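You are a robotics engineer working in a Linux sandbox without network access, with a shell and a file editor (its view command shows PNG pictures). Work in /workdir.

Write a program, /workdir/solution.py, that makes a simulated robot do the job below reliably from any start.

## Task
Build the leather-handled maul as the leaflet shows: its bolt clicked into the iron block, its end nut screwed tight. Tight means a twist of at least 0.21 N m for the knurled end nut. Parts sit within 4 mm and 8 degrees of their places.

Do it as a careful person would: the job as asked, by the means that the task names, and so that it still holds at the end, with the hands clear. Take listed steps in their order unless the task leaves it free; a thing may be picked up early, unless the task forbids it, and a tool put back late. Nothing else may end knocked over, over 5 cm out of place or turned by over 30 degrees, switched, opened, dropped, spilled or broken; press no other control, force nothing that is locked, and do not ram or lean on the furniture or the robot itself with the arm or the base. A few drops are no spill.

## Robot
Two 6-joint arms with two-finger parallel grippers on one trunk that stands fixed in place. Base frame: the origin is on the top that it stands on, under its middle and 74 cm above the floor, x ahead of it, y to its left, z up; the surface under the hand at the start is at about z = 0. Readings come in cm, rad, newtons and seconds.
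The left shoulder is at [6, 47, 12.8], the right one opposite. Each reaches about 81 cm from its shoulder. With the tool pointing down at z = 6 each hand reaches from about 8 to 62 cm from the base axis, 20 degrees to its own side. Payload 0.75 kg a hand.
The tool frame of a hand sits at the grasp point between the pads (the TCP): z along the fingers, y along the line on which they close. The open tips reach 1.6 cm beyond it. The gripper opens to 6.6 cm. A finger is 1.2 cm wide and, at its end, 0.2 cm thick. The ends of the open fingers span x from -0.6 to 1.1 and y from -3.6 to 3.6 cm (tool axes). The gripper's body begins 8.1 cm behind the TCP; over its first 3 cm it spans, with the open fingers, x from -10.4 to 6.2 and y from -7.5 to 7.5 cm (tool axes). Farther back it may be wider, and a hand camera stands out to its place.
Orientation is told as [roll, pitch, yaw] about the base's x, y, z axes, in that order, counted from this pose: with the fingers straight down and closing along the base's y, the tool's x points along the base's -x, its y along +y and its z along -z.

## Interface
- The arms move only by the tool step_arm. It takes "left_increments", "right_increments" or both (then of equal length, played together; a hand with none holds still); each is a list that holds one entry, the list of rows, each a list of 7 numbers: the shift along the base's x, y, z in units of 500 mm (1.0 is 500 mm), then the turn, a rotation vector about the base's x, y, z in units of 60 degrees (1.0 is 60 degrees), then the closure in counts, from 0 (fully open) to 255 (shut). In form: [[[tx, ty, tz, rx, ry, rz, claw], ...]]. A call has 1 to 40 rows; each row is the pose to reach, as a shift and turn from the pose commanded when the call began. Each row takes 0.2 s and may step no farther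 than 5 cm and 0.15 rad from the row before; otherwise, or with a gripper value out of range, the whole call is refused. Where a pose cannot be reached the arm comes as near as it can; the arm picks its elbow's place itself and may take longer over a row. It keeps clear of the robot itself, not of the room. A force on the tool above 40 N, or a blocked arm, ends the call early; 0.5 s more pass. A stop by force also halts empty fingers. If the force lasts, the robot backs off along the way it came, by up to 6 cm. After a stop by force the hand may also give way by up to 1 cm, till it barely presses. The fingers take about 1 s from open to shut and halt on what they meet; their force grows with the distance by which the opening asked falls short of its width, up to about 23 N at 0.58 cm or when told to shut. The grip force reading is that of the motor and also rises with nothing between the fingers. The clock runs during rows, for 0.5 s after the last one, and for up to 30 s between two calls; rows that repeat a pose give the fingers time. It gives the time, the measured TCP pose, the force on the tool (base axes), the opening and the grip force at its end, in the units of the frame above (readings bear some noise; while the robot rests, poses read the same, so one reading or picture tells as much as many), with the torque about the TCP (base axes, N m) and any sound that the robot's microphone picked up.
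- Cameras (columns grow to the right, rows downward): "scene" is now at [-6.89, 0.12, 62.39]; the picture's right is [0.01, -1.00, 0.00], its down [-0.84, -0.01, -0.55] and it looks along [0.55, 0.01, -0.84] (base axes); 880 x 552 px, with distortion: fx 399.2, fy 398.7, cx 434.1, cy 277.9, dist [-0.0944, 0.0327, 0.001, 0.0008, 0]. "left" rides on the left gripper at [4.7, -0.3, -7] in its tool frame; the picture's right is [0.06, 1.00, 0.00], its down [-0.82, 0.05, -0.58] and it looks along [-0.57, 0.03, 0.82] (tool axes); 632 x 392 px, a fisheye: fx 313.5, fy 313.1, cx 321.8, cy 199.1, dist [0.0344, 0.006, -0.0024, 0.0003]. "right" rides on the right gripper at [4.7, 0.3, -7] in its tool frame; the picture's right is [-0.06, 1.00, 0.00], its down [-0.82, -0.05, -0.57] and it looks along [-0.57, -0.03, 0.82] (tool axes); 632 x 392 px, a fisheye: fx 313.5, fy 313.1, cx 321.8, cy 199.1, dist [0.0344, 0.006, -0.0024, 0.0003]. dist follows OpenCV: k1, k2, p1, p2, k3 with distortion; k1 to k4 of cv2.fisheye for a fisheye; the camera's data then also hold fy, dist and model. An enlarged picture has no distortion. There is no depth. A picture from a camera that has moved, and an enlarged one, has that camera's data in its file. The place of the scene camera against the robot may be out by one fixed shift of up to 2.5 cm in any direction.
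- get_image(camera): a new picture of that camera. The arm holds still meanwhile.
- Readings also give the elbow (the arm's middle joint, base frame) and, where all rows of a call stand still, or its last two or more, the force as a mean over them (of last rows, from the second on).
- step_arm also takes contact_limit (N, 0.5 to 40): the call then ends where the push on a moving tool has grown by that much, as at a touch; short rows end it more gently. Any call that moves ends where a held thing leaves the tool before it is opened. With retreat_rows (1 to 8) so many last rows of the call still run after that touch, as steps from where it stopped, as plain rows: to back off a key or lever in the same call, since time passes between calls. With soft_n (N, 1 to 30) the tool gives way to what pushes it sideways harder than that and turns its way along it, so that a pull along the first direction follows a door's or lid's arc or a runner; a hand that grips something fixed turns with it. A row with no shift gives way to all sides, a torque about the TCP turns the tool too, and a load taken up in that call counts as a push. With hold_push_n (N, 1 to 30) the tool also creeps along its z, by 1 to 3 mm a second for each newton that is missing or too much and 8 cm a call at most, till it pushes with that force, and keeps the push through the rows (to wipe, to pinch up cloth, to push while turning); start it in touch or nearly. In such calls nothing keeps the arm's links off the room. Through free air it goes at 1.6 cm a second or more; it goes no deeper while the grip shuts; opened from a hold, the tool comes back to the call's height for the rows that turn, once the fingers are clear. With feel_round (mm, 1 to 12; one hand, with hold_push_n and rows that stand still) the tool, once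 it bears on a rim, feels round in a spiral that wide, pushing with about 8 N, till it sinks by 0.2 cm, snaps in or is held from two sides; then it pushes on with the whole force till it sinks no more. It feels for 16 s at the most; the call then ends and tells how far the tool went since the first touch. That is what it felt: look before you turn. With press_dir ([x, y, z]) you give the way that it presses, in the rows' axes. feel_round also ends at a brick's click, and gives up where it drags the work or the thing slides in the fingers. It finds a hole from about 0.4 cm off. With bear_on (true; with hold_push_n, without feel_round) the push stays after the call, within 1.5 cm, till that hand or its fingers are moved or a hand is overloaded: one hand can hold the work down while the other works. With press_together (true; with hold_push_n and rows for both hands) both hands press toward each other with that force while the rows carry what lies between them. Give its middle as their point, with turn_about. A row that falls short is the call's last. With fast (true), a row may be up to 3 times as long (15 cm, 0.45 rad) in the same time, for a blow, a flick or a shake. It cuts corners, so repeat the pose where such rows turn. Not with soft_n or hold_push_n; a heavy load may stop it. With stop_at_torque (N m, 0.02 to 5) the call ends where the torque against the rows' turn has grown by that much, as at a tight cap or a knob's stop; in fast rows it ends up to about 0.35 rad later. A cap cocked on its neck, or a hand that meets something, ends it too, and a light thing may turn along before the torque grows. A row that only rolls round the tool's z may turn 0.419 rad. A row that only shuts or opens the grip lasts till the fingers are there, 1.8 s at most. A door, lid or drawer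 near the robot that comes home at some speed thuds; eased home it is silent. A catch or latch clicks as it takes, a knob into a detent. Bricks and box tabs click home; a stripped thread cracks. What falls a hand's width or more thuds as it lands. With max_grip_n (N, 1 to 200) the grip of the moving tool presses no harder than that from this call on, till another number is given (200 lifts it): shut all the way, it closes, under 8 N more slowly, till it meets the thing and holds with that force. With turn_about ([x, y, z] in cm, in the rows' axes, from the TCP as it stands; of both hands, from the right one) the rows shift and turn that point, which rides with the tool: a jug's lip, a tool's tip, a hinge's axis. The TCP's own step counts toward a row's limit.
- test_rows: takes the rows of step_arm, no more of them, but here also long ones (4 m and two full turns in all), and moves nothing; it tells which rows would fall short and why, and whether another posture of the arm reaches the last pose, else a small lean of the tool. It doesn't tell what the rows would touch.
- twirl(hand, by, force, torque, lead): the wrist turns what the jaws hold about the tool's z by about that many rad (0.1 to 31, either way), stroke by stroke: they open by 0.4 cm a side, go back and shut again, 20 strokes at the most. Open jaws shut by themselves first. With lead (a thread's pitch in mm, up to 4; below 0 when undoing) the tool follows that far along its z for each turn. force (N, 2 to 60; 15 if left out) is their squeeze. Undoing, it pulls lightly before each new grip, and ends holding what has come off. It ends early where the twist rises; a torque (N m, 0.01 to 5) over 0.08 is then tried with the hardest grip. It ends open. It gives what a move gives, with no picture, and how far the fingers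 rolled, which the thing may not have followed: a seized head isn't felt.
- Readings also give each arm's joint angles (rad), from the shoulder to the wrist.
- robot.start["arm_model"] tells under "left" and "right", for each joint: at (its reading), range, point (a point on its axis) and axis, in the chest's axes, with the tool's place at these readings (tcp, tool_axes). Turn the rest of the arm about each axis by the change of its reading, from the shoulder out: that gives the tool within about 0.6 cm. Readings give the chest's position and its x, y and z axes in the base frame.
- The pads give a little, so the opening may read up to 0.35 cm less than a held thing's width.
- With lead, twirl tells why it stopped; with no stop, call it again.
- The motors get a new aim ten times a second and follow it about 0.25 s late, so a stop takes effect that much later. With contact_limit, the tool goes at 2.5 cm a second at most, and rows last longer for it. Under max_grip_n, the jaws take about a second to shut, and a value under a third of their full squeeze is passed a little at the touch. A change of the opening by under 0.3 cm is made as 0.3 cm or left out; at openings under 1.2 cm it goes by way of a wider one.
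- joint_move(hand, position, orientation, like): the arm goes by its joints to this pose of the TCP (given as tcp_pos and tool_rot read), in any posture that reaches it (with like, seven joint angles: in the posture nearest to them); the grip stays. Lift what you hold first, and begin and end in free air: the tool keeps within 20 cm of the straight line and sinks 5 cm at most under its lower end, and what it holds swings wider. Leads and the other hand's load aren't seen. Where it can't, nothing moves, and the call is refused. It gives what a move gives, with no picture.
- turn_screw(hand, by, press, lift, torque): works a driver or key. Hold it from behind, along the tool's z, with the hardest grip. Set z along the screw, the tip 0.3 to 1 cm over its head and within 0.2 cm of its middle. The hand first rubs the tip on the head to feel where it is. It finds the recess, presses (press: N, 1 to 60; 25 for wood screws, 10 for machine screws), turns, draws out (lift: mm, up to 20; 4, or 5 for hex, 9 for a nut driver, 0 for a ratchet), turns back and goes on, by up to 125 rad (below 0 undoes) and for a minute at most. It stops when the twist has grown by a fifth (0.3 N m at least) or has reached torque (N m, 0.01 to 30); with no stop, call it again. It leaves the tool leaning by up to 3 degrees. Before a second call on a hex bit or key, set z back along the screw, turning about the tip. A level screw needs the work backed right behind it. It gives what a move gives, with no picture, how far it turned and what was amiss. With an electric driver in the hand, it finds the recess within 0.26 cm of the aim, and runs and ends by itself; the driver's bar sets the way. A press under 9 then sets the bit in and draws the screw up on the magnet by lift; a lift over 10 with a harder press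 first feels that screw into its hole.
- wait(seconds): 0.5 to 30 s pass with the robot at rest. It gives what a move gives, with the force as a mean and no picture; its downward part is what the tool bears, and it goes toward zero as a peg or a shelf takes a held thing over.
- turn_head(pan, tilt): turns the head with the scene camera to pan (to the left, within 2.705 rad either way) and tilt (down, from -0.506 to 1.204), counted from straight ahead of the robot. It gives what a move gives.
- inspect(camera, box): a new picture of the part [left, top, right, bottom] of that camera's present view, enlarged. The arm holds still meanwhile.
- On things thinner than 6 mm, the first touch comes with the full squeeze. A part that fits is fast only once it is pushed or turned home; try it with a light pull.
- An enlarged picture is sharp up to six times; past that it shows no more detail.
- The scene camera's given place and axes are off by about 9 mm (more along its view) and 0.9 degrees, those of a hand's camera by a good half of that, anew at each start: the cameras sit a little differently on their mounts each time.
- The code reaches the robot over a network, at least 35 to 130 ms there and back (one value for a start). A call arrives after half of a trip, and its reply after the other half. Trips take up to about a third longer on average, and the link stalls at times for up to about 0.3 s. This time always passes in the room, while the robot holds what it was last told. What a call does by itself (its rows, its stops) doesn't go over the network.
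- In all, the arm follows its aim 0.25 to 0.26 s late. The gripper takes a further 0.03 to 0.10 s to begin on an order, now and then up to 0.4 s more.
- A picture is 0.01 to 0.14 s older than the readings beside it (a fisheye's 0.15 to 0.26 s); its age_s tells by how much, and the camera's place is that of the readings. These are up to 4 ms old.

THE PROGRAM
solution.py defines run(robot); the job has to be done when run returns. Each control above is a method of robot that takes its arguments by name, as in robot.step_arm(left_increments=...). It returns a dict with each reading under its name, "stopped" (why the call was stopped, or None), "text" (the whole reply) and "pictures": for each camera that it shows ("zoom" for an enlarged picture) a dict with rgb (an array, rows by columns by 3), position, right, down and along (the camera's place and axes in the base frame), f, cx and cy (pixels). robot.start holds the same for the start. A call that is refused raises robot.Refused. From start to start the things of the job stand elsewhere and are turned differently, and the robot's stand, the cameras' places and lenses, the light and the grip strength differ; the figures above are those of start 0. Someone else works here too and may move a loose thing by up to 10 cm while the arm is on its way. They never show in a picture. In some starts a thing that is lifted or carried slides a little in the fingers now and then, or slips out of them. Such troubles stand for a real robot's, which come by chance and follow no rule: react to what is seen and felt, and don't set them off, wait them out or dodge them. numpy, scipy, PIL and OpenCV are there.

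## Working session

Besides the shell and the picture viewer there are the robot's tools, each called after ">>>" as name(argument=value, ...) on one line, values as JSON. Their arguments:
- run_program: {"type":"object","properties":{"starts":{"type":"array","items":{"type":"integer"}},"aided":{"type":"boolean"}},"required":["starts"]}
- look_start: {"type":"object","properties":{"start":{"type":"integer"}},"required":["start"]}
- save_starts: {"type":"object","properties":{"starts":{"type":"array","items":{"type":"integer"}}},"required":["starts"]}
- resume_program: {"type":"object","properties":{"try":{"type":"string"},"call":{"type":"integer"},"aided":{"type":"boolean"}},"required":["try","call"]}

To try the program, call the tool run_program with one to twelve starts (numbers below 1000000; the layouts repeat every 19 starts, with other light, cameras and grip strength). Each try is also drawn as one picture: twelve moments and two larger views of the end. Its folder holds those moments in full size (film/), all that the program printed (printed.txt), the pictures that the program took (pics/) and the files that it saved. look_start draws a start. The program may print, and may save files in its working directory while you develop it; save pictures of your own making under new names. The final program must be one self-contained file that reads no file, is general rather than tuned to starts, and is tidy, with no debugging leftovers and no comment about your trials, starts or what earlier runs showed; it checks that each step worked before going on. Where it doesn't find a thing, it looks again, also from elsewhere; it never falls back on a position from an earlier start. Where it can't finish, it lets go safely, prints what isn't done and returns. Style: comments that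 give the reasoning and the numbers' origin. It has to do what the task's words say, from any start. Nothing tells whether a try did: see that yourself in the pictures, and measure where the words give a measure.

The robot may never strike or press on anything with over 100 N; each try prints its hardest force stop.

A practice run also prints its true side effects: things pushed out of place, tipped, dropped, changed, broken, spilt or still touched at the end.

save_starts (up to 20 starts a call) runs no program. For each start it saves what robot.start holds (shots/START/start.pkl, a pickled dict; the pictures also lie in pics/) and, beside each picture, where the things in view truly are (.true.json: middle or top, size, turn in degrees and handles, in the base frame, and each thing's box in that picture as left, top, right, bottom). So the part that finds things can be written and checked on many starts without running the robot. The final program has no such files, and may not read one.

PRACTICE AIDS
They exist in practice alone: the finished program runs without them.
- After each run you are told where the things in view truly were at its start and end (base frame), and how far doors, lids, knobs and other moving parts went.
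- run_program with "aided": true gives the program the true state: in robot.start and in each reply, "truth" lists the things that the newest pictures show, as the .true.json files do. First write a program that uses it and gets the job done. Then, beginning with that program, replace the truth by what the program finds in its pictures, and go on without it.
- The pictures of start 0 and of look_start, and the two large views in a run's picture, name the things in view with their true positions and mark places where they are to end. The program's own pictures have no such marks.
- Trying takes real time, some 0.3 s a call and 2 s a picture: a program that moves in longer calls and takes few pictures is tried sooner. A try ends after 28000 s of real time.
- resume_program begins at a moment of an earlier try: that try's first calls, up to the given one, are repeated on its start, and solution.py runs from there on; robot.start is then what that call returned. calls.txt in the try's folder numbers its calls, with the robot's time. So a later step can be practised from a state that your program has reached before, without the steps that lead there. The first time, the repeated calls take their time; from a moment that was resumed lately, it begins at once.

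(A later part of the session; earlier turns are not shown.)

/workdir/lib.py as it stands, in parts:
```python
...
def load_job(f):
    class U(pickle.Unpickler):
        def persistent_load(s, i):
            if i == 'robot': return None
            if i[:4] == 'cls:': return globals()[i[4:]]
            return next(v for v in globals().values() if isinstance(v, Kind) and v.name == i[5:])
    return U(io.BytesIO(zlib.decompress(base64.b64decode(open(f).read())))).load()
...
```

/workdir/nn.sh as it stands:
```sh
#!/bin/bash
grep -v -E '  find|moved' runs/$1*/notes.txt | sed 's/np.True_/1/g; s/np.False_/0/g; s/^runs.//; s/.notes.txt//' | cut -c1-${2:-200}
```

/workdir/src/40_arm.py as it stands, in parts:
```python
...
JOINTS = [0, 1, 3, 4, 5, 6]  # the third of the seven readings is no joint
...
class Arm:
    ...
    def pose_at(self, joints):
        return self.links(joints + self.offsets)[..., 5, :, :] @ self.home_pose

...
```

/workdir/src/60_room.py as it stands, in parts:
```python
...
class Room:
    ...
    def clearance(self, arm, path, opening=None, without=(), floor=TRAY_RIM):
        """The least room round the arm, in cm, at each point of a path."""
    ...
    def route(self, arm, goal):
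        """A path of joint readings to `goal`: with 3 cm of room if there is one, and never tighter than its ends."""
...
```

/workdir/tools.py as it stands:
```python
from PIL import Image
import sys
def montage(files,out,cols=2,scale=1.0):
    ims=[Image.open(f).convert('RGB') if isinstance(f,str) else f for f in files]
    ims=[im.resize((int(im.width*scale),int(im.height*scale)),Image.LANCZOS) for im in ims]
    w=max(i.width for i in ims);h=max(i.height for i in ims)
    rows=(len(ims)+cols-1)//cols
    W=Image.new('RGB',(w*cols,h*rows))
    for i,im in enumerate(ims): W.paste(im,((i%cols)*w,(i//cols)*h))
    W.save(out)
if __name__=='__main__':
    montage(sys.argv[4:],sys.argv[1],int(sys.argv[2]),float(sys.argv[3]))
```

>>> run_program(starts=[20,21,22,23,24,25,26,27], aided=true)

```text
start 20: the program ran to its end; ended at 583 s after 341 calls; force stops 0; side effects: none; picture: runs/020_start20/film.png
truly, at the start (base frame, cm): iron block middle [38.6, -7.1, 1.8], turned -109.0 degrees; nylon maul head middle [35.1, 11.0, 3.2], turned -90.0 degrees; brass end plate middle [25.8, 25.5, 0.9], turned -90.0 degrees; brass end plate middle [25.8, 17.5, 0.9], turned -90.0 degrees; silver ferrule middle [25.8, 10.0, 1.2], turned -90.0 degrees; steel core weight middle [35.3, 18.0, 3.1], turned -90.0 degrees; tan leather grip ring middle [33.9, -21.5, 1.2], turned -90.0 degrees; black leather grip ring middle [25.4, -21.6, 1.2], turned -90.0 degrees; black leather grip ring middle [34.0, -35.5, 1.2], turned -90.0 degrees; red leather grip ring middle [33.9, -28.5, 1.2], turned -90.0 degrees; tan leather grip ring middle [25.4, -28.6, 1.2], turned -90.0 degrees; brass pommel middle [10.1, -32.5, 0.7], turned -36.0 degrees; long hex bolt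 middle [35.3, 25.5, 10.6], turned -90.0 degrees; knurled end nut middle [30.0, -42.0, 1.4], turned -90.0 degrees; head parts tray middle [30.3, 18.0, 0.9], turned -90.0 degrees; grip parts tray middle [29.4, -31.6, 0.7], turned -90.0 degrees
truly, at the end (base frame, cm): iron block middle [38.6, -7.1, 1.8], turned -109.0 degrees; nylon maul head middle [38.7, -7.1, 7.3], turned -100.0 degrees; brass end plate middle [38.6, -7.1, 4.1], turned -44.0 degrees; brass end plate middle [38.6, -7.1, 10.6], turned -95.0 degrees; silver ferrule middle [38.7, -7.1, 11.8], turned -104.0 degrees; steel core weight middle [38.6, -7.2, 7.2], turned -45.0 degrees; tan leather grip ring middle [38.6, -7.1, 13.3], turned -34.0 degrees; black leather grip ring middle [38.6, -7.1, 18.1], turned -25.0 degrees; black leather grip ring middle [38.6, -7.1, 14.9], turned -148.0 degrees; red leather grip ring middle [38.6, -7.1, 16.5], turned -145.0 degrees; tan leather grip ring middle [25.4, -28.6, 1.2], turned -90.0 degrees; brass pommel middle [10.1, -32.5, 0.7], turned -36.0 degrees; long hex bolt middle [38.6, -7.1, 12.4], turned -108.0 degrees; knurled end nut middle [30.0, -42.1, 1.4], turned -90.0 degrees; grip parts tray middle [29.4, -31.6, 0.7], turned -90.0 degrees; head parts tray middle [30.3, 18.0, 0.9], turned -90.0 degrees
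Trouble: the right arm cannot reach.
Trouble: the right arm cannot reach.
Trouble: the right arm cannot reach.
Trouble: the right arm cannot reach.
Trouble: the right arm cannot reach.
Trouble: the right arm cannot reach.
Trouble: the right arm cannot reach.
%s arm cannot reach' % arm.side)
<run_path>.Trouble: the right arm cannot reach

start 21: the program ran to its end; ended at 670 s after 412 calls; force stops 0; side effects: none; picture: runs/020_start21/film.png
truly, at the start (base frame, cm): iron block middle [36.3, 1.4, 1.8], turned -89.0 degrees; nylon maul head middle [35.1, 16.0, 3.2], turned -90.0 degrees; brass end plate middle [25.8, 30.5, 0.9], turned -90.0 degrees; brass end plate middle [25.8, 22.5, 0.9], turned -90.0 degrees; silver ferrule middle [25.8, 15.0, 1.2], turned -90.0 degrees; steel core weight middle [35.3, 23.0, 3.1], turned -90.0 degrees; tan leather grip ring middle [34.8, -16.5, 1.2], turned -90.0 degrees; black leather grip ring middle [26.3, -16.5, 1.2], turned -90.0 degrees; black leather grip ring middle [34.8, -30.5, 1.2], turned -90.0 degrees; red leather grip ring middle [34.8, -23.5, 1.2], turned -90.0 degrees; tan leather grip ring middle [26.3, -23.5, 1.2], turned -90.0 degrees; brass pommel middle [13.3, -34.3, 0.7], turned -6.0 degrees; long hex bolt middle [35.3, 30.5, 10.6], turned -90.0 degrees; knurled end nut middle [30.8, -37.0, 1.4], turned -90.0 degrees; head parts tray middle [30.3, 23.0, 0.9], turned -90.0 degrees; grip parts tray middle [30.3, -26.5, 0.7], turned -90.0 degrees
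truly, at the end (base frame, cm): iron block middle [36.3, 1.4, 1.8], turned -89.0 degrees; nylon maul head middle [36.3, 1.3, 7.3], turned -101.0 degrees; brass end plate middle [36.3, 1.3, 4.1], turned -34.0 degrees; brass end plate middle [36.3, 1.4, 10.6], turned -39.0 degrees; silver ferrule middle [36.3, 1.3, 11.8], turned -103.0 degrees; steel core weight middle [36.3, 1.4, 7.2], turned -47.0 degrees; tan leather grip ring middle [36.2, 1.4, 19.7], turned -61.0 degrees; black leather grip ring middle [36.2, 1.3, 18.1], turned -72.0 degrees; black leather grip ring middle [36.3, 1.4, 14.9], turned -149.0 degrees; red leather grip ring middle [36.3, 1.3, 16.5], turned -144.0 degrees; tan leather grip ring middle [36.3, 1.3, 13.3], turned -78.0 degrees; brass pommel middle [36.2, 1.4, 21.1], turned 103.0 degrees; long hex bolt middle [36.3, 1.4, 12.4], turned -89.0 degrees; knurled end nut middle [30.8, -37.0, 1.4], turned -90.0 degrees; grip parts tray middle [30.3, -26.5, 0.7], turned -90.0 degrees; head parts tray middle [30.3, 23.0, 0.9], turned -90.0 degrees
Trouble: the right arm cannot reach.
Trouble: the right arm cannot reach.
Trouble: the right arm cannot reach.
Trouble: the right arm cannot reach.
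Trouble: the right arm cannot reach.
Trouble: the right arm cannot reach.
%s arm cannot reach' % arm.side)
<run_path>.Trouble: the right arm cannot reach

start 22: the program ran to its end; ended at 208 s after 126 calls; force stops 0; side effects: none; picture: runs/020_start22/film.png
truly, at the start (base frame, cm): iron block middle [25.8, 4.4, 1.8], turned 18.0 degrees; nylon maul head middle [25.1, 21.0, 3.2], turned -90.0 degrees; brass end plate middle [15.8, 35.5, 0.9], turned -90.0 degrees; brass end plate middle [15.8, 27.5, 0.9], turned -90.0 degrees; silver ferrule middle [15.8, 20.0, 1.2], turned -90.0 degrees; steel core weight middle [25.3, 28.0, 3.1], turned -90.0 degrees; tan leather grip ring middle [24.8, -11.5, 1.2], turned -90.0 degrees; black leather grip ring middle [16.3, -11.5, 1.2], turned -90.0 degrees; black leather grip ring middle [24.8, -25.5, 1.2], turned -90.0 degrees; red leather grip ring middle [24.8, -18.5, 1.2], turned -90.0 degrees; tan leather grip ring middle [16.3, -18.5, 1.2], turned -90.0 degrees; brass pommel middle [5.9, -26.4, 0.7], turned 68.0 degrees; long hex bolt middle [25.3, 35.5, 10.6], turned -90.0 degrees; knurled end nut middle [20.8, -32.0, 1.4], turned -90.0 degrees; leaflet middle [47.3, 14.1, 13.3], turned -83.0 degrees; grip parts tray middle [20.3, -21.5, 0.7], turned -90.0 degrees
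truly, at the end (base frame, cm): iron block middle [25.8, 4.4, 1.8], turned 18.0 degrees; nylon maul head middle [25.1, 21.0, 3.2], turned -90.0 degrees; brass end plate middle [15.8, 35.5, 0.9], turned -90.0 degrees; brass end plate middle [15.8, 27.5, 0.9], turned -90.0 degrees; silver ferrule middle [15.8, 20.0, 1.2], turned -90.0 degrees; steel core weight middle [25.3, 28.0, 3.1], turned -90.0 degrees; tan leather grip ring middle [24.8, -11.5, 1.2], turned -90.0 degrees; black leather grip ring middle [16.3, -11.5, 1.2], turned -90.0 degrees; black leather grip ring middle [24.8, -25.5, 1.2], turned -90.0 degrees; red leather grip ring middle [24.8, -18.5, 1.2], turned -90.0 degrees; tan leather grip ring middle [16.3, -18.5, 1.2], turned -90.0 degrees; brass pommel middle [5.9, -26.4, 0.7], turned 68.0 degrees; long hex bolt middle [25.8, 4.4, 12.4], turned -42.0 degrees; knurled end nut middle [20.8, -32.0, 1.4], turned -90.0 degrees; head parts tray middle [20.3, 28.0, 0.9], turned -90.0 degrees; grip parts tray middle [20.3, -21.5, 0.7], turned -90.0 degrees
Trouble: the fingers missed the end plate.
Trouble: the fingers missed the end plate.
used(got["refused"])
Refused: row 1 steps farther than a row can; nothing moved

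start 23: the program ran to its end; ended at 391 s after 221 calls; force stops 0; side effects: none; picture: runs/020_start23/film.png
truly, at the start (base frame, cm): iron block middle [24.2, -8.3, 1.8], turned -89.0 degrees; nylon maul head middle [30.1, 11.0, 3.2], turned -90.0 degrees; brass end plate middle [20.8, 25.5, 0.9], turned -90.0 degrees; brass end plate middle [20.8, 17.5, 0.9], turned -90.0 degrees; silver ferrule middle [20.8, 10.0, 1.2], turned -90.0 degrees; steel core weight middle [30.3, 18.0, 3.1], turned -90.0 degrees; tan leather grip ring middle [29.8, -21.5, 1.2], turned -90.0 degrees; black leather grip ring middle [21.3, -21.5, 1.2], turned -90.0 degrees; black leather grip ring middle [29.8, -35.5, 1.2], turned -90.0 degrees; red leather grip ring middle [29.8, -28.5, 1.2], turned -90.0 degrees; tan leather grip ring middle [21.3, -28.5, 1.2], turned -90.0 degrees; brass pommel middle [21.3, -36.0, 1.1], turned -90.0 degrees; long hex bolt middle [30.3, 25.5, 10.6], turned -90.0 degrees; knurled end nut middle [25.8, -42.0, 1.4], turned -90.0 degrees; leaflet middle [53.6, 5.0, 13.3], turned -92.0 degrees; head parts tray middle [25.3, 18.0, 0.9], turned -90.0 degrees
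truly, at the end (base frame, cm): iron block middle [24.3, -8.2, 1.8], turned -90.0 degrees; nylon maul head middle [24.4, 34.9, 3.2], turned -172.0 degrees; brass end plate middle [24.2, -8.3, 4.1], turned 0.0 degrees; brass end plate middle [19.8, 35.6, 0.9], turned -98.0 degrees; silver ferrule middle [18.9, 28.1, 1.2], turned -98.0 degrees; steel core weight middle [32.3, 37.9, 1.9], turned -24.0 degrees; tan leather grip ring middle [29.8, -21.5, 1.2], turned -90.0 degrees; black leather grip ring middle [21.3, -21.5, 1.2], turned -90.0 degrees; black leather grip ring middle [29.8, -35.5, 1.2], turned -90.0 degrees; red leather grip ring middle [29.8, -28.5, 1.2], turned -90.0 degrees; tan leather grip ring middle [21.3, -28.5, 1.2], turned -90.0 degrees; brass pommel middle [21.3, -36.0, 1.1], turned -90.0 degrees; long hex bolt middle [24.3, -8.2, 12.4], turned -30.0 degrees; knurled end nut middle [25.8, -42.0, 1.4], turned -90.0 degrees; grip parts tray middle [25.3, -31.5, 0.7], turned -90.0 degrees; head parts tray middle [24.4, 35.5, 0.9], turned -97.0 degrees
Trouble: the end plate is not where it was.
Trouble: no core weight stands within reach.
Trouble: no core weight stands within reach.
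Trouble: no core weight stands within reach.
Trouble: no core weight stands within reach.
Trouble: no core weight stands within reach.
Trouble: no core weight stands within reach.
thin reach' % kind.name)
<run_path>.Trouble: no core weight stands within reach

start 24: the program ran to its end; ended at 541 s after 359 calls; force stops 0; side effects: none; picture: runs/020_start24/film.png
truly, at the start (base frame, cm): iron block middle [31.7, -7.0, 1.8], turned 103.0 degrees; nylon maul head middle [30.1, 11.0, 3.2], turned -90.0 degrees; brass end plate middle [20.8, 25.5, 0.9], turned -90.0 degrees; brass end plate middle [20.8, 17.5, 0.9], turned -90.0 degrees; silver ferrule middle [20.8, 10.0, 1.2], turned -90.0 degrees; steel core weight middle [30.3, 18.0, 3.1], turned -90.0 degrees; tan leather grip ring middle [29.2, -21.4, 1.2], turned -93.0 degrees; black leather grip ring middle [20.8, -20.9, 1.2], turned -93.0 degrees; black leather grip ring middle [28.4, -35.4, 1.2], turned -93.0 degrees; red leather grip ring middle [28.8, -28.4, 1.2], turned -93.0 degrees; tan leather grip ring middle [20.3, -27.9, 1.2], turned -93.0 degrees; brass pommel middle [19.9, -35.4, 1.1], turned -93.0 degrees; long hex bolt middle [30.3, 25.5, 10.6], turned -90.0 degrees; knurled end nut middle [24.0, -41.7, 1.4], turned -93.0 degrees; leaflet middle [51.9, 2.8, 13.3], turned -90.0 degrees; head parts tray middle [25.3, 18.0, 0.9], turned -90.0 degrees
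truly, at the end (base frame, cm): iron block middle [31.7, -7.0, 1.8], turned 103.0 degrees; nylon maul head middle [31.6, -7.0, 7.3], turned -100.0 degrees; brass end plate middle [31.7, -7.0, 4.1], turned -21.0 degrees; brass end plate middle [31.7, -7.0, 10.6], turned -93.0 degrees; silver ferrule middle [31.6, -7.0, 11.8], turned -103.0 degrees; steel core weight middle [31.6, -7.0, 7.2], turned -46.0 degrees; tan leather grip ring middle [31.7, -7.0, 19.7], turned -68.0 degrees; black leather grip ring middle [31.7, -7.0, 18.1], turned -94.0 degrees; black leather grip ring middle [31.7, -7.0, 14.9], turned 1.0 degrees; red leather grip ring middle [31.6, -7.0, 16.5], turned -74.0 degrees; tan leather grip ring middle [31.6, -7.0, 13.3], turned -174.0 degrees; brass pommel middle [31.7, -7.0, 21.1], turned -10.0 degrees; long hex bolt middle [31.7, -7.0, 12.4], turned -77.0 degrees; knurled end nut middle [24.0, -41.7, 1.4], turned -93.0 degrees; grip parts tray middle [24.2, -31.2, 0.7], turned -93.0 degrees; head parts tray middle [25.3, 17.9, 0.9], turned -90.0 degrees
Trouble: the pommel is not where it was.
Trouble: the fingers missed the end nut.
used(got["refused"])
Refused: row 1 steps farther than a row can; nothing moved

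start 25: the program ran to its end; ended at 562 s after 376 calls; force stops 0; side effects: none; picture: runs/020_start25/film.png
truly, at the start (base frame, cm): iron block middle [32.3, -10.6, 1.8], turned 8.0 degrees; nylon maul head middle [30.1, 6.0, 3.2], turned -90.0 degrees; brass end plate middle [20.8, 20.5, 0.9], turned -90.0 degrees; brass end plate middle [20.8, 12.5, 0.9], turned -90.0 degrees; silver ferrule middle [20.8, 5.0, 1.2], turned -90.0 degrees; steel core weight middle [30.3, 13.0, 3.1], turned -90.0 degrees; tan leather grip ring middle [29.8, -26.5, 1.2], turned -90.0 degrees; black leather grip ring middle [21.3, -26.5, 1.2], turned -90.0 degrees; black leather grip ring middle [29.8, -40.5, 1.2], turned -90.0 degrees; red leather grip ring middle [29.8, -33.5, 1.2], turned -90.0 degrees; tan leather grip ring middle [21.3, -33.5, 1.2], turned -90.0 degrees; brass pommel middle [21.3, -41.0, 1.1], turned -90.0 degrees; long hex bolt middle [30.3, 20.5, 10.6], turned -90.0 degrees; knurled end nut middle [25.8, -47.0, 1.4], turned -90.0 degrees; head parts tray middle [25.3, 13.0, 0.9], turned -90.0 degrees; leaflet middle [53.2, -5.5, 13.3], turned -94.0 degrees
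truly, at the end (base frame, cm): iron block middle [32.3, -10.6, 1.8], turned 8.0 degrees; nylon maul head middle [32.3, -10.6, 7.3], turned -97.0 degrees; brass end plate middle [32.2, -10.5, 4.1], turned -96.0 degrees; brass end plate middle [32.3, -10.6, 10.6], turned -90.0 degrees; silver ferrule middle [32.3, -10.6, 11.8], turned -102.0 degrees; steel core weight middle [32.3, -10.6, 7.2], turned -41.0 degrees; tan leather grip ring middle [32.3, -10.5, 19.7], turned -61.0 degrees; black leather grip ring middle [32.3, -10.5, 18.1], turned -74.0 degrees; black leather grip ring middle [32.3, -10.5, 14.9], turned 11.0 degrees; red leather grip ring middle [32.3, -10.5, 16.5], turned -64.0 degrees; tan leather grip ring middle [32.3, -10.5, 13.3], turned 180.0 degrees; brass pommel middle [21.3, -41.0, 1.1], turned -90.0 degrees; long hex bolt middle [32.3, -10.6, 12.4], turned -112.0 degrees; knurled end nut middle [25.8, -47.0, 1.4], turned -90.0 degrees; head parts tray middle [25.3, 12.9, 0.9], turned -90.0 degrees; leaflet middle [53.2, -5.5, 13.3], turned -94.0 degrees
Trouble: the fingers missed the pommel.
Trouble: the fingers missed the pommel.
used(got["refused"])
Refused: row 1 steps farther than a row can; nothing moved

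start 26: the program ran to its end; ended at 564 s after 375 calls; force stops 0; side effects: none; picture: runs/020_start26/film.png
truly, at the start (base frame, cm): iron block middle [28.5, -6.5, 1.8], turned 156.0 degrees; nylon maul head middle [30.1, 11.0, 3.2], turned -90.0 degrees; brass end plate middle [20.8, 25.5, 0.9], turned -90.0 degrees; brass end plate middle [20.8, 17.5, 0.9], turned -90.0 degrees; silver ferrule middle [20.8, 10.0, 1.2], turned -90.0 degrees; steel core weight middle [30.3, 18.0, 3.1], turned -90.0 degrees; tan leather grip ring middle [30.0, -21.6, 1.2], turned -91.0 degrees; black leather grip ring middle [21.5, -21.4, 1.2], turned -91.0 degrees; black leather grip ring middle [29.7, -35.6, 1.2], turned -91.0 degrees; red leather grip ring middle [29.8, -28.6, 1.2], turned -91.0 degrees; tan leather grip ring middle [21.4, -28.4, 1.2], turned -91.0 degrees; brass pommel middle [21.2, -35.9, 1.1], turned -91.0 degrees; long hex bolt middle [30.3, 25.5, 10.6], turned -90.0 degrees; knurled end nut middle [25.6, -42.0, 1.4], turned -91.0 degrees; leaflet middle [52.2, -6.2, 13.3], turned -88.0 degrees; head parts tray middle [25.3, 18.0, 0.9], turned -90.0 degrees
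truly, at the end (base frame, cm): iron block middle [28.6, -6.5, 1.8], turned 156.0 degrees; nylon maul head middle [28.5, -6.4, 7.3], turned -102.0 degrees; brass end plate middle [28.6, -6.5, 4.1], turned -26.0 degrees; brass end plate middle [28.6, -6.6, 10.6], turned -95.0 degrees; silver ferrule middle [28.5, -6.4, 11.8], turned -105.0 degrees; steel core weight middle [28.5, -6.5, 7.2], turned -49.0 degrees; tan leather grip ring middle [28.6, -6.5, 13.3], turned -136.0 degrees; black leather grip ring middle [28.6, -6.5, 18.1], turned -57.0 degrees; black leather grip ring middle [28.6, -6.5, 14.9], turned -143.0 degrees; red leather grip ring middle [28.6, -6.4, 16.5], turned -141.0 degrees; tan leather grip ring middle [28.6, -6.5, 19.7], turned -65.0 degrees; brass pommel middle [28.6, -6.5, 21.1], turned -19.0 degrees; long hex bolt middle [28.6, -6.5, 12.4], turned -85.0 degrees; knurled end nut middle [25.6, -42.0, 1.4], turned -91.0 degrees; grip parts tray middle [25.3, -31.5, 0.7], turned -91.0 degrees; head parts tray middle [25.3, 18.0, 0.9], turned -90.0 degrees
Trouble: the fingers missed the end nut.
used(got["refused"])
Refused: row 1 steps farther than a row can; nothing moved

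start 27: the program ran to its end; ended at 650 s after 415 calls; force stops 0; side effects: none; picture: runs/020_start27/film.png
truly, at the start (base frame, cm): iron block middle [28.2, 0.9, 1.8], turned 102.0 degrees; nylon maul head middle [25.1, 16.0, 3.2], turned -90.0 degrees; brass end plate middle [15.8, 30.5, 0.9], turned -90.0 degrees; brass end plate middle [15.8, 22.5, 0.9], turned -90.0 degrees; silver ferrule middle [15.8, 15.0, 1.2], turned -90.0 degrees; steel core weight middle [25.3, 23.0, 3.1], turned -90.0 degrees; tan leather grip ring middle [24.8, -16.5, 1.2], turned -90.0 degrees; black leather grip ring middle [16.3, -16.5, 1.2], turned -90.0 degrees; black leather grip ring middle [24.8, -30.5, 1.2], turned -90.0 degrees; red leather grip ring middle [24.8, -23.5, 1.2], turned -90.0 degrees; tan leather grip ring middle [16.3, -23.5, 1.2], turned -90.0 degrees; brass pommel middle [-0.2, -29.8, 0.7], turned -127.0 degrees; long hex bolt middle [25.3, 30.5, 10.6], turned -90.0 degrees; knurled end nut middle [20.8, -37.0, 1.4], turned -90.0 degrees; leaflet middle [50.0, -14.1, 13.3], turned -91.0 degrees; head parts tray middle [20.3, 23.0, 0.9], turned -90.0 degrees
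truly, at the end (base frame, cm): iron block middle [28.2, 0.9, 1.8], turned 102.0 degrees; nylon maul head middle [28.2, 0.7, 7.3], turned -97.0 degrees; brass end plate middle [28.3, 0.8, 4.1], turned 174.0 degrees; brass end plate middle [28.3, 0.8, 10.6], turned -12.0 degrees; silver ferrule middle [28.2, 0.8, 11.8], turned -98.0 degrees; steel core weight middle [28.2, 0.8, 7.2], turned -108.0 degrees; tan leather grip ring middle [28.2, 0.9, 19.7], turned -67.0 degrees; black leather grip ring middle [28.2, 0.9, 18.1], turned -77.0 degrees; black leather grip ring middle [28.3, 0.9, 14.9], turned -139.0 degrees; red leather grip ring middle [28.3, 0.9, 16.5], turned -61.0 degrees; tan leather grip ring middle [28.3, 0.9, 13.3], turned -76.0 degrees; brass pommel middle [1.5, -35.3, 0.7], turned -126.0 degrees; long hex bolt middle [28.2, 0.9, 12.4], turned -139.0 degrees; knurled end nut middle [20.8, -37.0, 1.4], turned -90.0 degrees; grip parts tray middle [20.3, -26.5, 0.7], turned -90.0 degrees; leaflet middle [50.0, -14.1, 13.3], turned -91.0 degrees
Trouble: the fingers missed the pommel.
Trouble: the fingers missed the pommel.
Trouble: no pommel stands within reach.
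Trouble: no pommel stands within reach.
Trouble: no pommel stands within reach.
Trouble: no pommel stands within reach.
ds within reach' % kind.name)
<run_path>.Trouble: no pommel stands within reach
```

```bash
cd /workdir && for s in 20 21 22 23 24 25 26 27; do echo "== $s"; grep -E "TROUBLE|NOT SEAT|BLOCKED|took|SOUND|STOPPED" runs/020_start$s/notes.txt | sed 's/took //; s/squeeze/F/; s/ \+/ /g' | cut -c1-110 | awk '/TROUBLE/{if(n++>2)next} {print}' | grep -vE "gap (3\.[23][0-9]*) F" ; done
```

```text
== 20
[38] bolt [-6.11 55. ] miss [0.01 0.01 0.03] gap 0.87 F 27.9
[52] SOUND heard snap
[61] end plate [-77.42 47. ] miss [ 0.01 -0.03 -0.09] gap 4.98 F 28.2
[82] core weight [-74.7 55. ] miss [-0.01 0.03 0.05] gap 2.97 F 27.9
[106] nylon head [-21.18 55. ] miss [ 0.03 -0.03 -0.02] gap 5.43 F 27.1
[136] end plate [-26.41 47. ] miss [-0.06 0.1 0.12] gap 5.13 F 27.9
[160] ferrule [-17.23 45. ] miss [-0.05 -0.19 0.03] gap 4.17 F 27.5
[185] TROUBLE the right arm cannot reach
[286] TROUBLE the right arm cannot reach
[297] TROUBLE the right arm cannot reach
== 21
[41] bolt [ 1.22 55. ] miss [ 0.05 0.01 -0.01] gap 0.88 F 31.5
[61] SOUND heard snap
[71] end plate [-84.48 47. ] miss [ 0.08 0.07 -0.01] gap 5.1 F 32.4
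[92] core weight [-68.99 55. ] miss [-0.08 -0.15 0.1 ] gap 3.02 F 32.0
[119] nylon head [-16.64 55. ] miss [-0.03 -0.1 0.07] gap 5.34 F 31.9
[155] end plate [-80.78 47. ] miss [0.03 0.09 0.05] gap 5.06 F 32.1
[176] ferrule [-13.41 45. ] miss [ 0.08 0.03 -0.04] gap 4.16 F 32.0
[334] pommel [-79.85 45. ] miss [0.11 0.13 0.03] gap 3.82 F 32.0
[357] TROUBLE the right arm cannot reach
[368] TROUBLE the right arm cannot reach
[379] TROUBLE the right arm cannot reach
== 22
[41] bolt [-90.13 55. ] miss [-0.02 0.09 -0.12] gap 0.9 F 22.2
[59] BLOCKED
[62] BLOCKED
[65] BLOCKED
[87] SOUND heard snap
[100] end plate [-4.64 47. ] miss [-3.72 1.05 3.44] gap 0.0 F 17.9
[100] TROUBLE the fingers missed the end plate
[124] end plate [-4.53 47. ] miss [-8.08 4.14 6.44] gap 0.0 F 17.2
[124] TROUBLE the fingers missed the end plate
== 23
[36] bolt [-71.11 55. ] miss [ 0.22 -0.03 0.04] gap 0.9 F 20.7
[56] SOUND heard snap
[61] TROUBLE the end plate is not where it was
[92] end plate [-133.72 47. ] miss [-0.09 -0.14 -0.07] gap 5.06 F 20.8
[117] TROUBLE no core weight stands within reach
[141] TROUBLE no core weight stands within reach
== 24
[38] bolt [-11.35 55. ] miss [0.01 0.06 0.01] gap 0.87 F 26.2
[61] SOUND heard snap
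[71] end plate [-100.41 47. ] miss [-0.05 0.04 -0.04] gap 5.02 F 25.5
[101] core weight [-79.95 55. ] miss [ 0.04 -0.11 0.11] gap 3.0 F 26.1
[122] nylon head [-26.15 55. ] miss [ 0.06 -0.13 0.04] gap 5.51 F 26.2
[155] end plate [-33.39 47. ] miss [ 0.03 0.01 -0.01] gap 5.13 F 25.7
[182] ferrule [-23.27 45. ] miss [-0.03 0. 0.02] gap 4.26 F 26.2
[318] TROUBLE the pommel is not where it was
[333] pommel [-54.93 45. ] miss [ 0. -0.01 -0.1 ] gap 3.88 F 25.9
[357] end nut [71.35 45. ] miss [-0.54 -5.46 4.81] gap 0.0 F 19.5
[357] TROUBLE the fingers missed the end nut
== 25
[38] bolt [-17.76 55. ] miss [ 0.01 -0.12 -0.05] gap 0.86 F 32.8
[49] BLOCKED
[52] BLOCKED
[55] BLOCKED
[84] SOUND heard snap
[93] end plate [-30.62 47. ] miss [-0. 0. -0.07] gap 5.15 F 32.6
[117] core weight [-84.53 55. ] miss [-0.02 0.05 0.02] gap 3.02 F 32.6
[141] nylon head [-29.56 55. ] miss [-0.05 0.01 -0.02] gap 5.51 F 32.8
[168] end plate [-36.55 47. ] miss [ 0.04 0.16 -0.06] gap 5.08 F 33.2
[192] ferrule [-25.34 45. ] miss [ 0.03 -0.03 0.08] gap 4.25 F 32.4
[286] BLOCKED
[350] pommel [-70.73 45. ] miss [-0.52 2.44 2.61] gap 0.0 F 25.6
[350] TROUBLE the fingers missed the pommel
[365] pommel [106.43 45. ] miss [ 0.02 -1.29 4.85] gap 0.0 F 25.6
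[365] TROUBLE the fingers missed the pommel
== 26
[38] bolt [-11.67 55. ] miss [ 0.05 0.04 -0.05] gap 0.88 F 33.5
[49] BLOCKED
[52] BLOCKED
[55] BLOCKED
[76] BLOCKED
[82] SOUND heard snap
[92] end plate [-101.01 47. ] miss [-0. 0.06 0. ] gap 5.04 F 33.0
[113] core weight [-80.12 55. ] miss [ 0.03 0.04 -0. ] gap 3.01 F 33.3
[137] nylon head [-26.17 55. ] miss [-0.04 -0.05 -0.04] gap 5.51 F 32.4
[148] BLOCKED
[170] end plate [-33.62 47. ] miss [ 0.04 0.07 -0.08] gap 5.13 F 32.5
[197] ferrule [-23.29 45. ] miss [ 0.02 -0.01 -0. ] gap 4.26 F 33.0
[312] BLOCKED
[349] pommel [-40.99 45. ] miss [ 0.02 -0.06 0.03] gap 3.87 F 32.4
[373] end nut [72.88 45. ] miss [-0.56 -4.61 3.96] gap 0.0 F 26.0
[373] TROUBLE the fingers missed the end nut
== 27
[43] bolt [ 3.12 55. ] miss [ 0.06 -0.09 0.09] gap 0.88 F 33.2
[69] BLOCKED
[72] BLOCKED
[78] SOUND heard snap
[87] end plate [60.06 47. ] miss [ 0. 0. -0.01] gap 5.14 F 32.5
[108] core weight [-20.63 55. ] miss [ 0.06 -0.21 0.16] gap 2.97 F 33.0
[135] nylon head [-29.06 55. ] miss [ 0.01 -0.19 0.2 ] gap 5.53 F 32.8
[166] end plate [-113.58 47. ] miss [-0.08 0.08 -0.04] gap 5.08 F 32.6
[190] ferrule [-27.46 45. ] miss [-0.1 0.03 0.13] gap 4.27 F 32.5
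[309] tan ring [13.5 45. ] miss [0.02 0.18 0.08] gap 3.18 F 33.0
[329] BLOCKED
[343] pommel [31.2 45. ] miss [-1.75 -1.46 3.65] gap 0.0 F 25.4
[343] TROUBLE the fingers missed the pommel
[362] pommel [15.95 45. ] miss [-0.17 -1.34 0.98] gap 0.0 F 25.3
[362] TROUBLE the fingers missed the pommel
[378] TROUBLE no pommel stands within reach
```

```bash
cd /workdir && python3 - <<'EOF'
import pickle
for s,calls in ((22,(98,99,100)),(24,(355,356)),(25,(348,349)),(27,(341,342))):
    L=pickle.load(open(f'runs/020_start{s}/log.pkl','rb'))
    for e in L:
        if e['call'] in calls and e['name']=='step_arm':
            t=e['r']['text']
            print(s,e['call'],[k for k in e['r'] if not k.startswith(('left','right','chest','head p'))], [l for l in t.split('\n') if not l.startswith(('left_','right_','chest','head p','time'))][:4])
EOF
grep -A3 -B6 -m1 TROUBLE runs/020_start20/notes.txt | cut -c1-200;  grep -A3 -B6 -m1 TROUBLE runs/020_start21/notes.txt | cut -c1-200
```

```text
22 99 ['stopped', 'text', 'time', 'truth'] ["left hand out of reach, approached as far as the arm can: row 2 (row 2: the arm would meet the robot's body; short by 0.5 cm and 0.0 rad)", "left joints allow a turn about the tool's z of: [2.443, 0.0]"]
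22 100 ['stopped', 'text', 'time', 'truth'] ["left joints allow a turn about the tool's z of: [2.443, 0.0]"]
24 356 ['stopped', 'text', 'time', 'truth'] ["right hand out of reach, approached as far as the arm can: row 4 (row 4: the arm would meet the robot's body; short by 0.7 cm and 0.0 rad)", "right joints allow a turn about the tool's z of: [5.411, -0.524]"]
25 349 ['stopped', 'text', 'time', 'truth'] ["right hand out of reach, approached as far as the arm can: row 2 (row 2: the arm would meet the robot's body; short by 1.0 cm and 0.0 rad)", "right joints allow a turn about the tool's z of: [0.349, -5.76]"]
27 342 ['stopped', 'text', 'time', 'truth'] ["right hand out of reach, approached as far as the arm can: row 3 (row 3: the arm would meet the robot's body; short by 0.9 cm and 0.0 rad)", "right joints allow a turn about the tool's z of: [0.0, -1.745]"]
[181] CHECKPOINT left07 robot t 280.6 real 593.92
[182]     moved r miss [ 0.01 -4.71  3.71 -2.42 -5.04 -0.48] way [ 1. -1. -1. -1.  1.  1.] [ 0.02 -0.05  0.01] F [ 1.1 -0.7 -2.8]
[183]     moved l miss [-3.25 -5.06  1.63 -0.22 -0.83 -0.48] way [-1. -1.  1.  1.  1. -1.] [0.09 0.14 0.19] F [ 6.4 -4.6  0.2]
[184]     moved r miss [ 5.72 17.39 -0.14 -6.11  4.74 16.2 ] way [ 1.  1.  1. -1. -1.  1.] [-0.01 -0.03 -0.23] F [0.4 1.2 1.2]
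[185]   find 185 sup 0.67 d [ 0.2  -0.41  0.  ] [ 0.1 -0.  -0. ] t 0.22
[185] see tan ring 0.67 [ 0.2  -0.41  0.  ] z 0.0 lean 0.07
[185] TROUBLE the right arm cannot reach
[187]     moved r miss [ 4.15 -7.69 -0.44  5.54  7.22 -1.09] way [ 1. -1. -1.  1.  1.  1.] [-0.05 -0.1   0.1 ] F [ 1.4  0.2 -3.3]
[188]     moved l miss [  3.12 -12.52   1.23   0.38  -0.82  -7.48] way [ 1. -1.  1. -1.  1.  1.] [-0.21  0.12  0.26] F [ 2.6 -3.6  2.4]
[189]     moved r miss [ 2.97 -0.83 -0.11 -2.35 -0.07  3.93] way [-1.  1. -1.  1.  1. -1.] [-0.03  0.01  0.03] F [-1.7 -2.8 -4.6]
[355]   find 355 sup 0.71 d [ 0.02  0.   -0.04] [-0.1  0.   0. ] t 0.13
[355] seat pommel 0.71 [ 0.02  0.   -0.04] [([36.2, 1.4, 21.1], 103.0, 0, 20.5)]
[355] CHECKPOINT left01 robot t 529.6 real 1221.76
[356]     moved r miss [ -1.48 -18.29   2.65  -8.12  -8.02  -2.74] way [-1. -1.  1.  1. -1. -1.] [ 0.   -0.19  0.16] F [ 3.4 -1.8  0.2]
[357]   find 357 sup 0.61 d [-0.27  1.1  -0.12] [-0.1  0.3  0. ] t 0.19
[357] see end nut 0.61 [-0.27  1.1  -0.12] z -0.12 lean 0.3
[357] TROUBLE the right arm cannot reach
[359]     moved r miss [  3.   -11.82  -2.89 -10.86  -0.78   8.01] way [-1. -1. -1. -1.  1. -1.] [-0.05 -0.07  0.1 ] F [ 0.2  1.6 -2.3]
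[360]     moved l miss [ -1.98 -12.68   0.41   5.53  -0.85  -2.08] way [ 1. -1. -1. -1.  1.  1.] [-0.19  0.13  0.29] F [ 1.1 -0.6 -2.8]
[361]     moved r miss [ 5.56  1.41  1.95 -2.15 -1.51  4.94] way [ 1.  1. -1. -1.  1.  1.] [-0.05  0.09 -0.09] F [-1.5 -2.5 -4.7]
```

View /workdir/runs/020_start23/film.png

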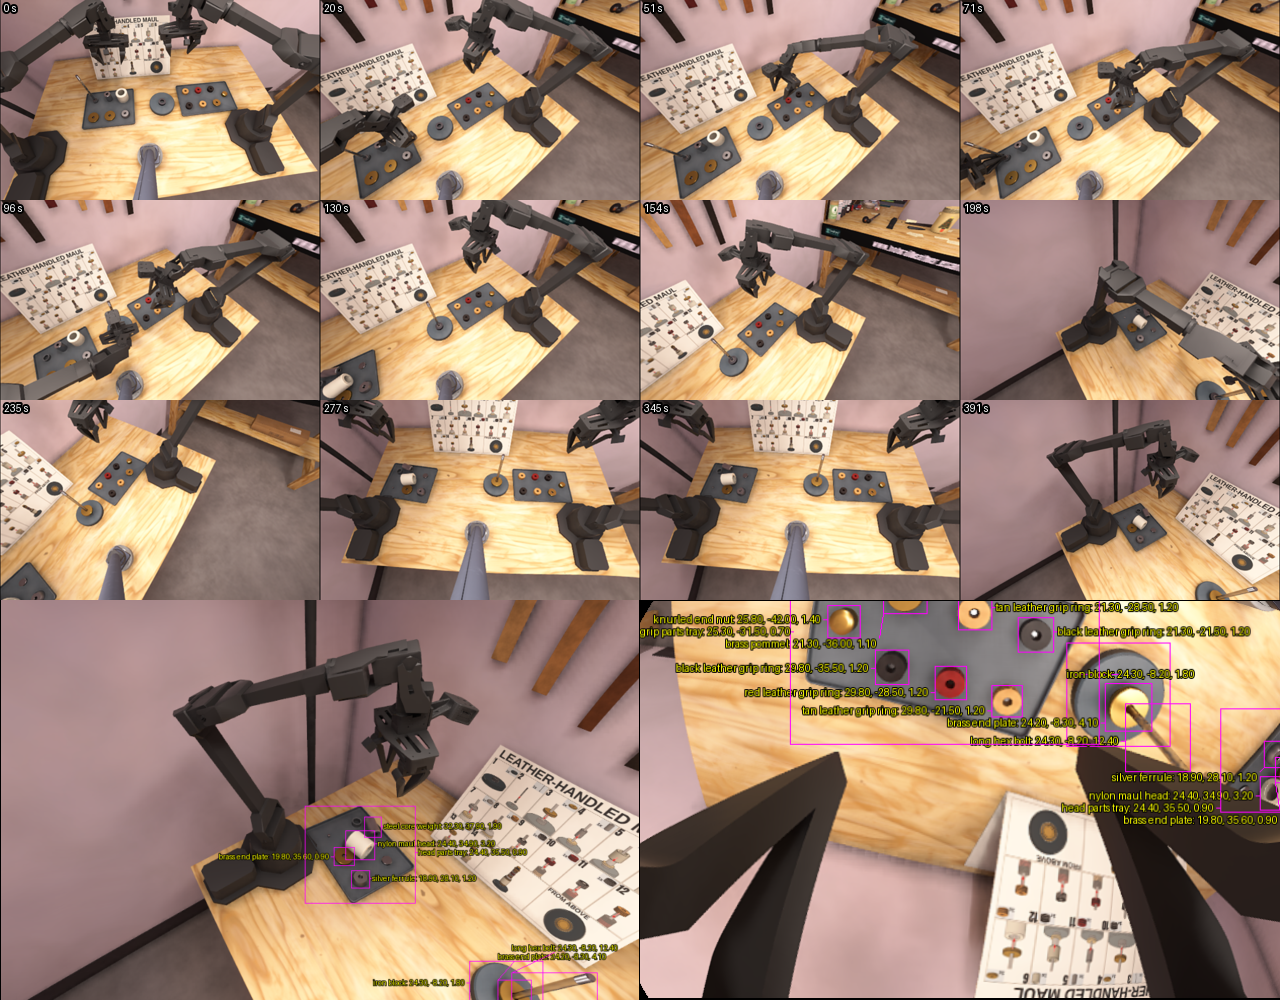

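```bash
cd /workdir && python3 - <<'EOF'
import pickle,numpy as np
L=pickle.load(open('runs/020_start23/log.pkl','rb'))
last={}
for e in L:
    if e['name']=='find' or not 30<e['call']<75: continue
    r=e['r']; T=r.get('truth') or []; T=T['things'] if isinstance(T,dict) else T
    s=''
    for t in T:
        if any(n in t['name'] for n in ('head parts','nylon','core')):
            v=(tuple(t['centre']),t['tilt'])
            if last.get(t['name'])!=v: s+=f" {t['name'][:6]} {v}"
            last[t['name']]=v
    if 52<e['call']<64 or s: print(e['call'],e['name'],r.get('time'),r.get('left_tcp_pos'),r.get('left_joint angles'),r.get('left_elbow'),s)
EOF
sed -n '/^\[5[5-9]\]/p;/^\[6[0-2]\]/p' runs/020_start23/notes.txt | cut -c1-170
```

```text
31 step_arm 65.7 [28.77, 31.27, 7.17] [0.047, -0.216, 0.0, 2.733, 1.459, 0.829, -2.334] [5.39, 46.99, 43.41]  nylon  ((30.1, 11.0, 3.2), 0) steel  ((30.3, 18.0, 3.1), 0) head p ((25.3, 18.0, 0.9), 0)
53 inspect None None None None 
54 step_arm 96.3 [22.66, -8.5, 5.38] [1.548, 0.74, 0.0, 1.304, -1.066, 1.079, 1.838] [6.61, 22.42, 30.9] 
55 step_arm 97.4 [22.66, -8.5, 5.36] [1.548, 0.74, 0.0, 1.304, -1.066, 1.079, 1.838] [6.61, 22.42, 30.9] 
56 step_arm 98.6 [22.65, -8.48, 5.24] [1.548, 0.742, 0.0, 1.306, -1.066, 1.077, 1.841] [6.61, 22.31, 30.88] 
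57 step_arm 99.8 [22.64, -8.48, 5.26] [1.548, 0.742, 0.0, 1.306, -1.066, 1.077, 1.841] [6.49, 22.38, 30.91] 
58 step_arm 100.9 [22.64, -8.48, 5.27] [1.548, 0.742, 0.0, 1.306, -1.066, 1.077, 1.834] [6.49, 22.38, 30.91] 
59 step_arm 102.5 [18.56, -7.38, 6.12] [1.628, 0.696, 0.0, 1.353, -1.038, 1.141, 1.857] [4.61, 23.19, 32.01] 
60 step_arm 113.0 [23.14, 30.3, 6.3] [0.127, -0.202, 0.0, 2.658, 1.037, 0.991, -2.323] [5.8, 47.0, 43.4]  nylon  ((27.6, 33.4, 4.1), 58) steel  ((32.3, 37.9, 1.9), 90) head p ((24.4, 35.5, 0.9), 0)
61 inspect None None None None 
62 step_arm 114.2 [23.12, 30.31, 6.3] [0.126, -0.202, 0.0, 2.66, 1.037, 0.991, -2.323] [5.8, 47.0, 43.4] 
63 step_arm 116.0 [23.78, 35.7, 8.57] [-0.154, -0.262, 0.0, 2.602, 0.836, 1.211, -2.347] [3.99, 46.7, 43.29]  nylon  ((24.4, 34.9, 3.2), 90)
[55]     moved l miss [ 0. -0. -0. -0.  0.  0.] way [0. 0. 0. 0. 0. 0.] [ 0. -0.  0.] F [-0.5  2.4 10. ]
[55] push 8 [] 2.67 [-0.5  2.4 10. ] [([24.2, -8.5, 12.5], -30.0, 1, 2.3)]
[56] SOUND heard snap
[56]     moved l miss [ 0.  2.  2. -0. -2.  3.] way [0. 0. 0. 0. 0. 0.] [-0.02  0.03 -0.18] F [-0.5  3.3 15.3]
[56] push 14 ['snap'] 2.48 [-0.5  3.3 15.3] [([24.2, -8.4, 12.4], -30.0, 1, 2.2)]
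[57]     moved l miss [ 0.  0.  0. -0.  0. -0.] way [0. 0. 0. 0. 0. 0.] [-0. -0.  0.] F [-0.9  2.7 -0.4]
[59]     moved l miss [-2.11  5.59  4.19  2.69 -4.58 -6.48] way [ 1. -1.  1.  1.  1.  1.] [ 0.06  0.1  -0.48] F [-0.8 -8.2 -3.1]
[59] CHECKPOINT left12 robot t 102.5 real 191.47
[60]     moved l miss [ 0.36 -5.33 -6.05 -2.78 -1.27 -6.4 ] way [-1. -1.  1.  1. -1. -1.] [ 0.24 -0.    0.17] F [4.6 0.1 0.4]
[61]   find 61 sup 0.14 d [ 1.86 -1.83  1.27] [ 1.2 -0.2 -0. ] t 0.2
[61] see end plate 0.14 [ 1.86 -1.83  1.27] z 1.27 lean 1.23
[61] TROUBLE the end plate is not where it was
```

```bash
cd /workdir && cat > tmp/oor.py <<'EOF'
import sys; sys.path.insert(0,'/workdir')
from lib import *
import re
for d in sorted(glob.glob(f'runs/{sys.argv[1]}*')):
    L=pickle.load(open(d+'/log.pkl','rb'))
    for e in L:
        if e['name']=='step_arm' and 'out of reach' in e['r']['text']:
            r=e['r']; l=[l for l in r['text'].split('\n') if 'out of reach' in l][0]; side=l.split()[0]
            print(d[-2:],e['call'],len(list(e['kw'].values())[0][0]),side,l[l.index('can:')+4:][:150],np.round(r[side+'_tcp_pos'],1),np.round(r[side+'_joint angles'],2)[JOINTS])
EOF
python3 tmp/oor.py 020
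```

```text
22 97 5 left  row 2 (row 2: the arm would meet the robot's body; short by 1.3 cm and 0.0 rad) [10.1 28.1  4.9] [ 2.07 -0.13  2.63 -0.77  1.14  2.51]
22 99 9 left  row 2 (row 2: the arm would meet the robot's body; short by 0.5 cm and 0.0 rad) [10.  28.4  4.9] [ 2.08 -0.13  2.63 -0.77  1.15  2.52]
22 119 19 left  row 17 (row 17: the arm would meet the robot's body; short by 0.7 cm and 0.017 rad) [ 7.4 30.   6.8] [ 2.15 -0.2   2.56 -0.58  1.29  2.37]
22 121 8 left  row 2 (row 2: the arm would meet the robot's body; short by 0.6 cm and 0.017 rad) [ 6.8 30.9  7. ] [ 2.16 -0.19  2.54 -0.52  1.33  2.32]
22 123 15 left  row 4 (row 4: the arm would meet the robot's body; short by 0.7 cm and 0.017 rad) [ 5.8 31.4  7.9] [ 2.18 -0.19  2.5  -0.46  1.4   2.29]
24 352 37 right  row 35 (row 35: the arm would meet the robot's body; short by 0.6 cm and 0.0 rad) [ 23.8 -47.7   7.6] [-0.84 -0.25  2.63  0.73  1.29 -2.47]
24 354 6 right  row 1 (row 1: the arm would meet the robot's body; short by 0.5 cm and 0.0 rad) [ 23.8 -47.4   7.5] [-0.83 -0.24  2.64  0.74  1.28 -2.47]
24 356 12 right  row 4 (row 4: the arm would meet the robot's body; short by 0.7 cm and 0.0 rad) [ 23.8 -47.5   7.5] [-0.83 -0.23  2.63  0.73  1.29 -2.47]
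25 347 5 right  row 3 (row 3: the arm would meet the robot's body; short by 0.8 cm and 0.0 rad) [ 20.  -37.5   4.8] [ 1.2  -0.01  2.5  -0.52  1.3   2.72]
25 349 7 right  row 2 (row 2: the arm would meet the robot's body; short by 1.0 cm and 0.0 rad) [ 20.  -37.6   4.6] [ 1.2  -0.01  2.5  -0.52  1.3   2.72]
25 362 5 right  row 1 (row 1: the arm would meet the robot's body; short by 2.9 cm and 0.035 rad) [ 21.6 -43.5   6.8] [-0.45 -0.16  2.54  0.53  1.35 -2.51]
25 364 9 right  row 3 (row 3: the arm would meet the robot's body; short by 0.9 cm and 0.017 rad) [ 21.3 -43.    7. ] [-0.43 -0.18  2.56  0.54  1.35 -2.47]
26 370 5 right  row 1 (row 1: the arm would meet the robot's body; short by 1.0 cm and 0.0 rad) [ 23.7 -46.5   5.8] [-0.69 -0.19  2.62  0.68  1.21 -2.49]
26 372 10 right  row 3 (row 3: the arm would meet the robot's body; short by 0.9 cm and 0.0 rad) [ 23.6 -46.6   5.8] [-0.7  -0.18  2.62  0.67  1.22 -2.48]
27 340 4 right  row 1 (row 1: the arm would meet the robot's body; short by 0.6 cm and 0.0 rad) [ -2.9 -31.7   5.6] [ 2.77 -0.08  2.54 -0.61  1.28  2.55]
27 342 9 right  row 3 (row 3: the arm would meet the robot's body; short by 0.9 cm and 0.0 rad) [ -2.4 -31.7   5.4] [ 2.76 -0.08  2.55 -0.62  1.27  2.54]
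27 364 6 right  row 2 (row 2: the arm would meet the robot's body; short by 1.2 cm and 0.035 rad) [ -2.2 -32.2   3.9] [ 2.64  0.02  2.49 -0.5   1.27  2.63]
```

```bash
cd /workdir && cat > tmp/d23.py <<'EOF'
import sys; sys.path.insert(0,'/workdir')
from lib import *
job=load_job(glob.glob('runs/020_start23/ck_left12*')[0]); arm=job.arms['left']
goal=np.array([0.127, -0.202, 2.658, 1.037, 0.991, -2.323])
print(job.room.clearance(arm,np.array([arm.joints,goal])))
p=job.room.route(arm,goal)
for q,c in list(zip(p,job.room.clearance(arm,p)))[::10]: print(q,arm.pose_at(q)[:3,3],round(c,1))
m=pickle.load(open('shots/4/start.pkl','rb'))['arm_model']['left']
print(m['point'],m['axis'],m['at'],m['tcp'])
EOF
python3 tmp/d23.py
```

```text
[-4.39  3.08]
[ 1.63  0.7   1.35 -1.04  1.14  1.86] [19.11 -6.73  7.01] -4.4
[ 1.49  0.61  1.48 -0.84  1.13  1.46] [24.13 -0.56  5.17] -0.1
[ 1.34  0.52  1.6  -0.64  1.11  1.06] [27.18  5.89  3.74] -0.3
[ 1.2   0.44  1.73 -0.45  1.1   0.66] [28.44 12.05  2.75] -1.2
[ 1.06  0.35  1.85 -0.25  1.08  0.26] [28.27 17.45  2.23] -1.4
[ 0.91  0.27  1.97 -0.05  1.07 -0.13] [27.12 21.82  2.15] -1.2
[ 0.77  0.18  2.1   0.15  1.06 -0.53] [25.49 25.03  2.48] -1.1
[ 0.63  0.1   2.22  0.35  1.04 -0.93] [23.85 27.17  3.13] -0.7
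[ 0.48  0.01  2.35  0.54  1.03 -1.33] [22.56 28.46  4.01] 0.0
[ 0.34 -0.07  2.47  0.74  1.01 -1.73] [21.87 29.24  5.03] 1.1
[ 0.2  -0.16  2.6   0.94  1.   -2.12] [21.86 29.88  6.05] 2.4
[[6.0, 47.0, -4.8], [6.0, 47.0, 0.0], [6.0, 47.0, 0.0], [16.62, 32.65, 24.84], [28.35, 16.79, 28.16], [34.22, 8.86, 29.82], [34.11, 9.01, 19.34]] [[0.0, 0.0, -1.0], [0.8039, 0.5948, 0.0], [0.0, 0.0, 0.0], [0.8039, 0.5948, 0.0], [-0.5865, 0.7927, -0.1659], [0.8039, 0.5948, 0.0003], [0.0098, -0.0137, 0.9999]] [0.93375, 0.42743, 0.0, 0.97669, -0.00035, 1.7544, 0.92625] [34.03, 9.14, 9.84]
```

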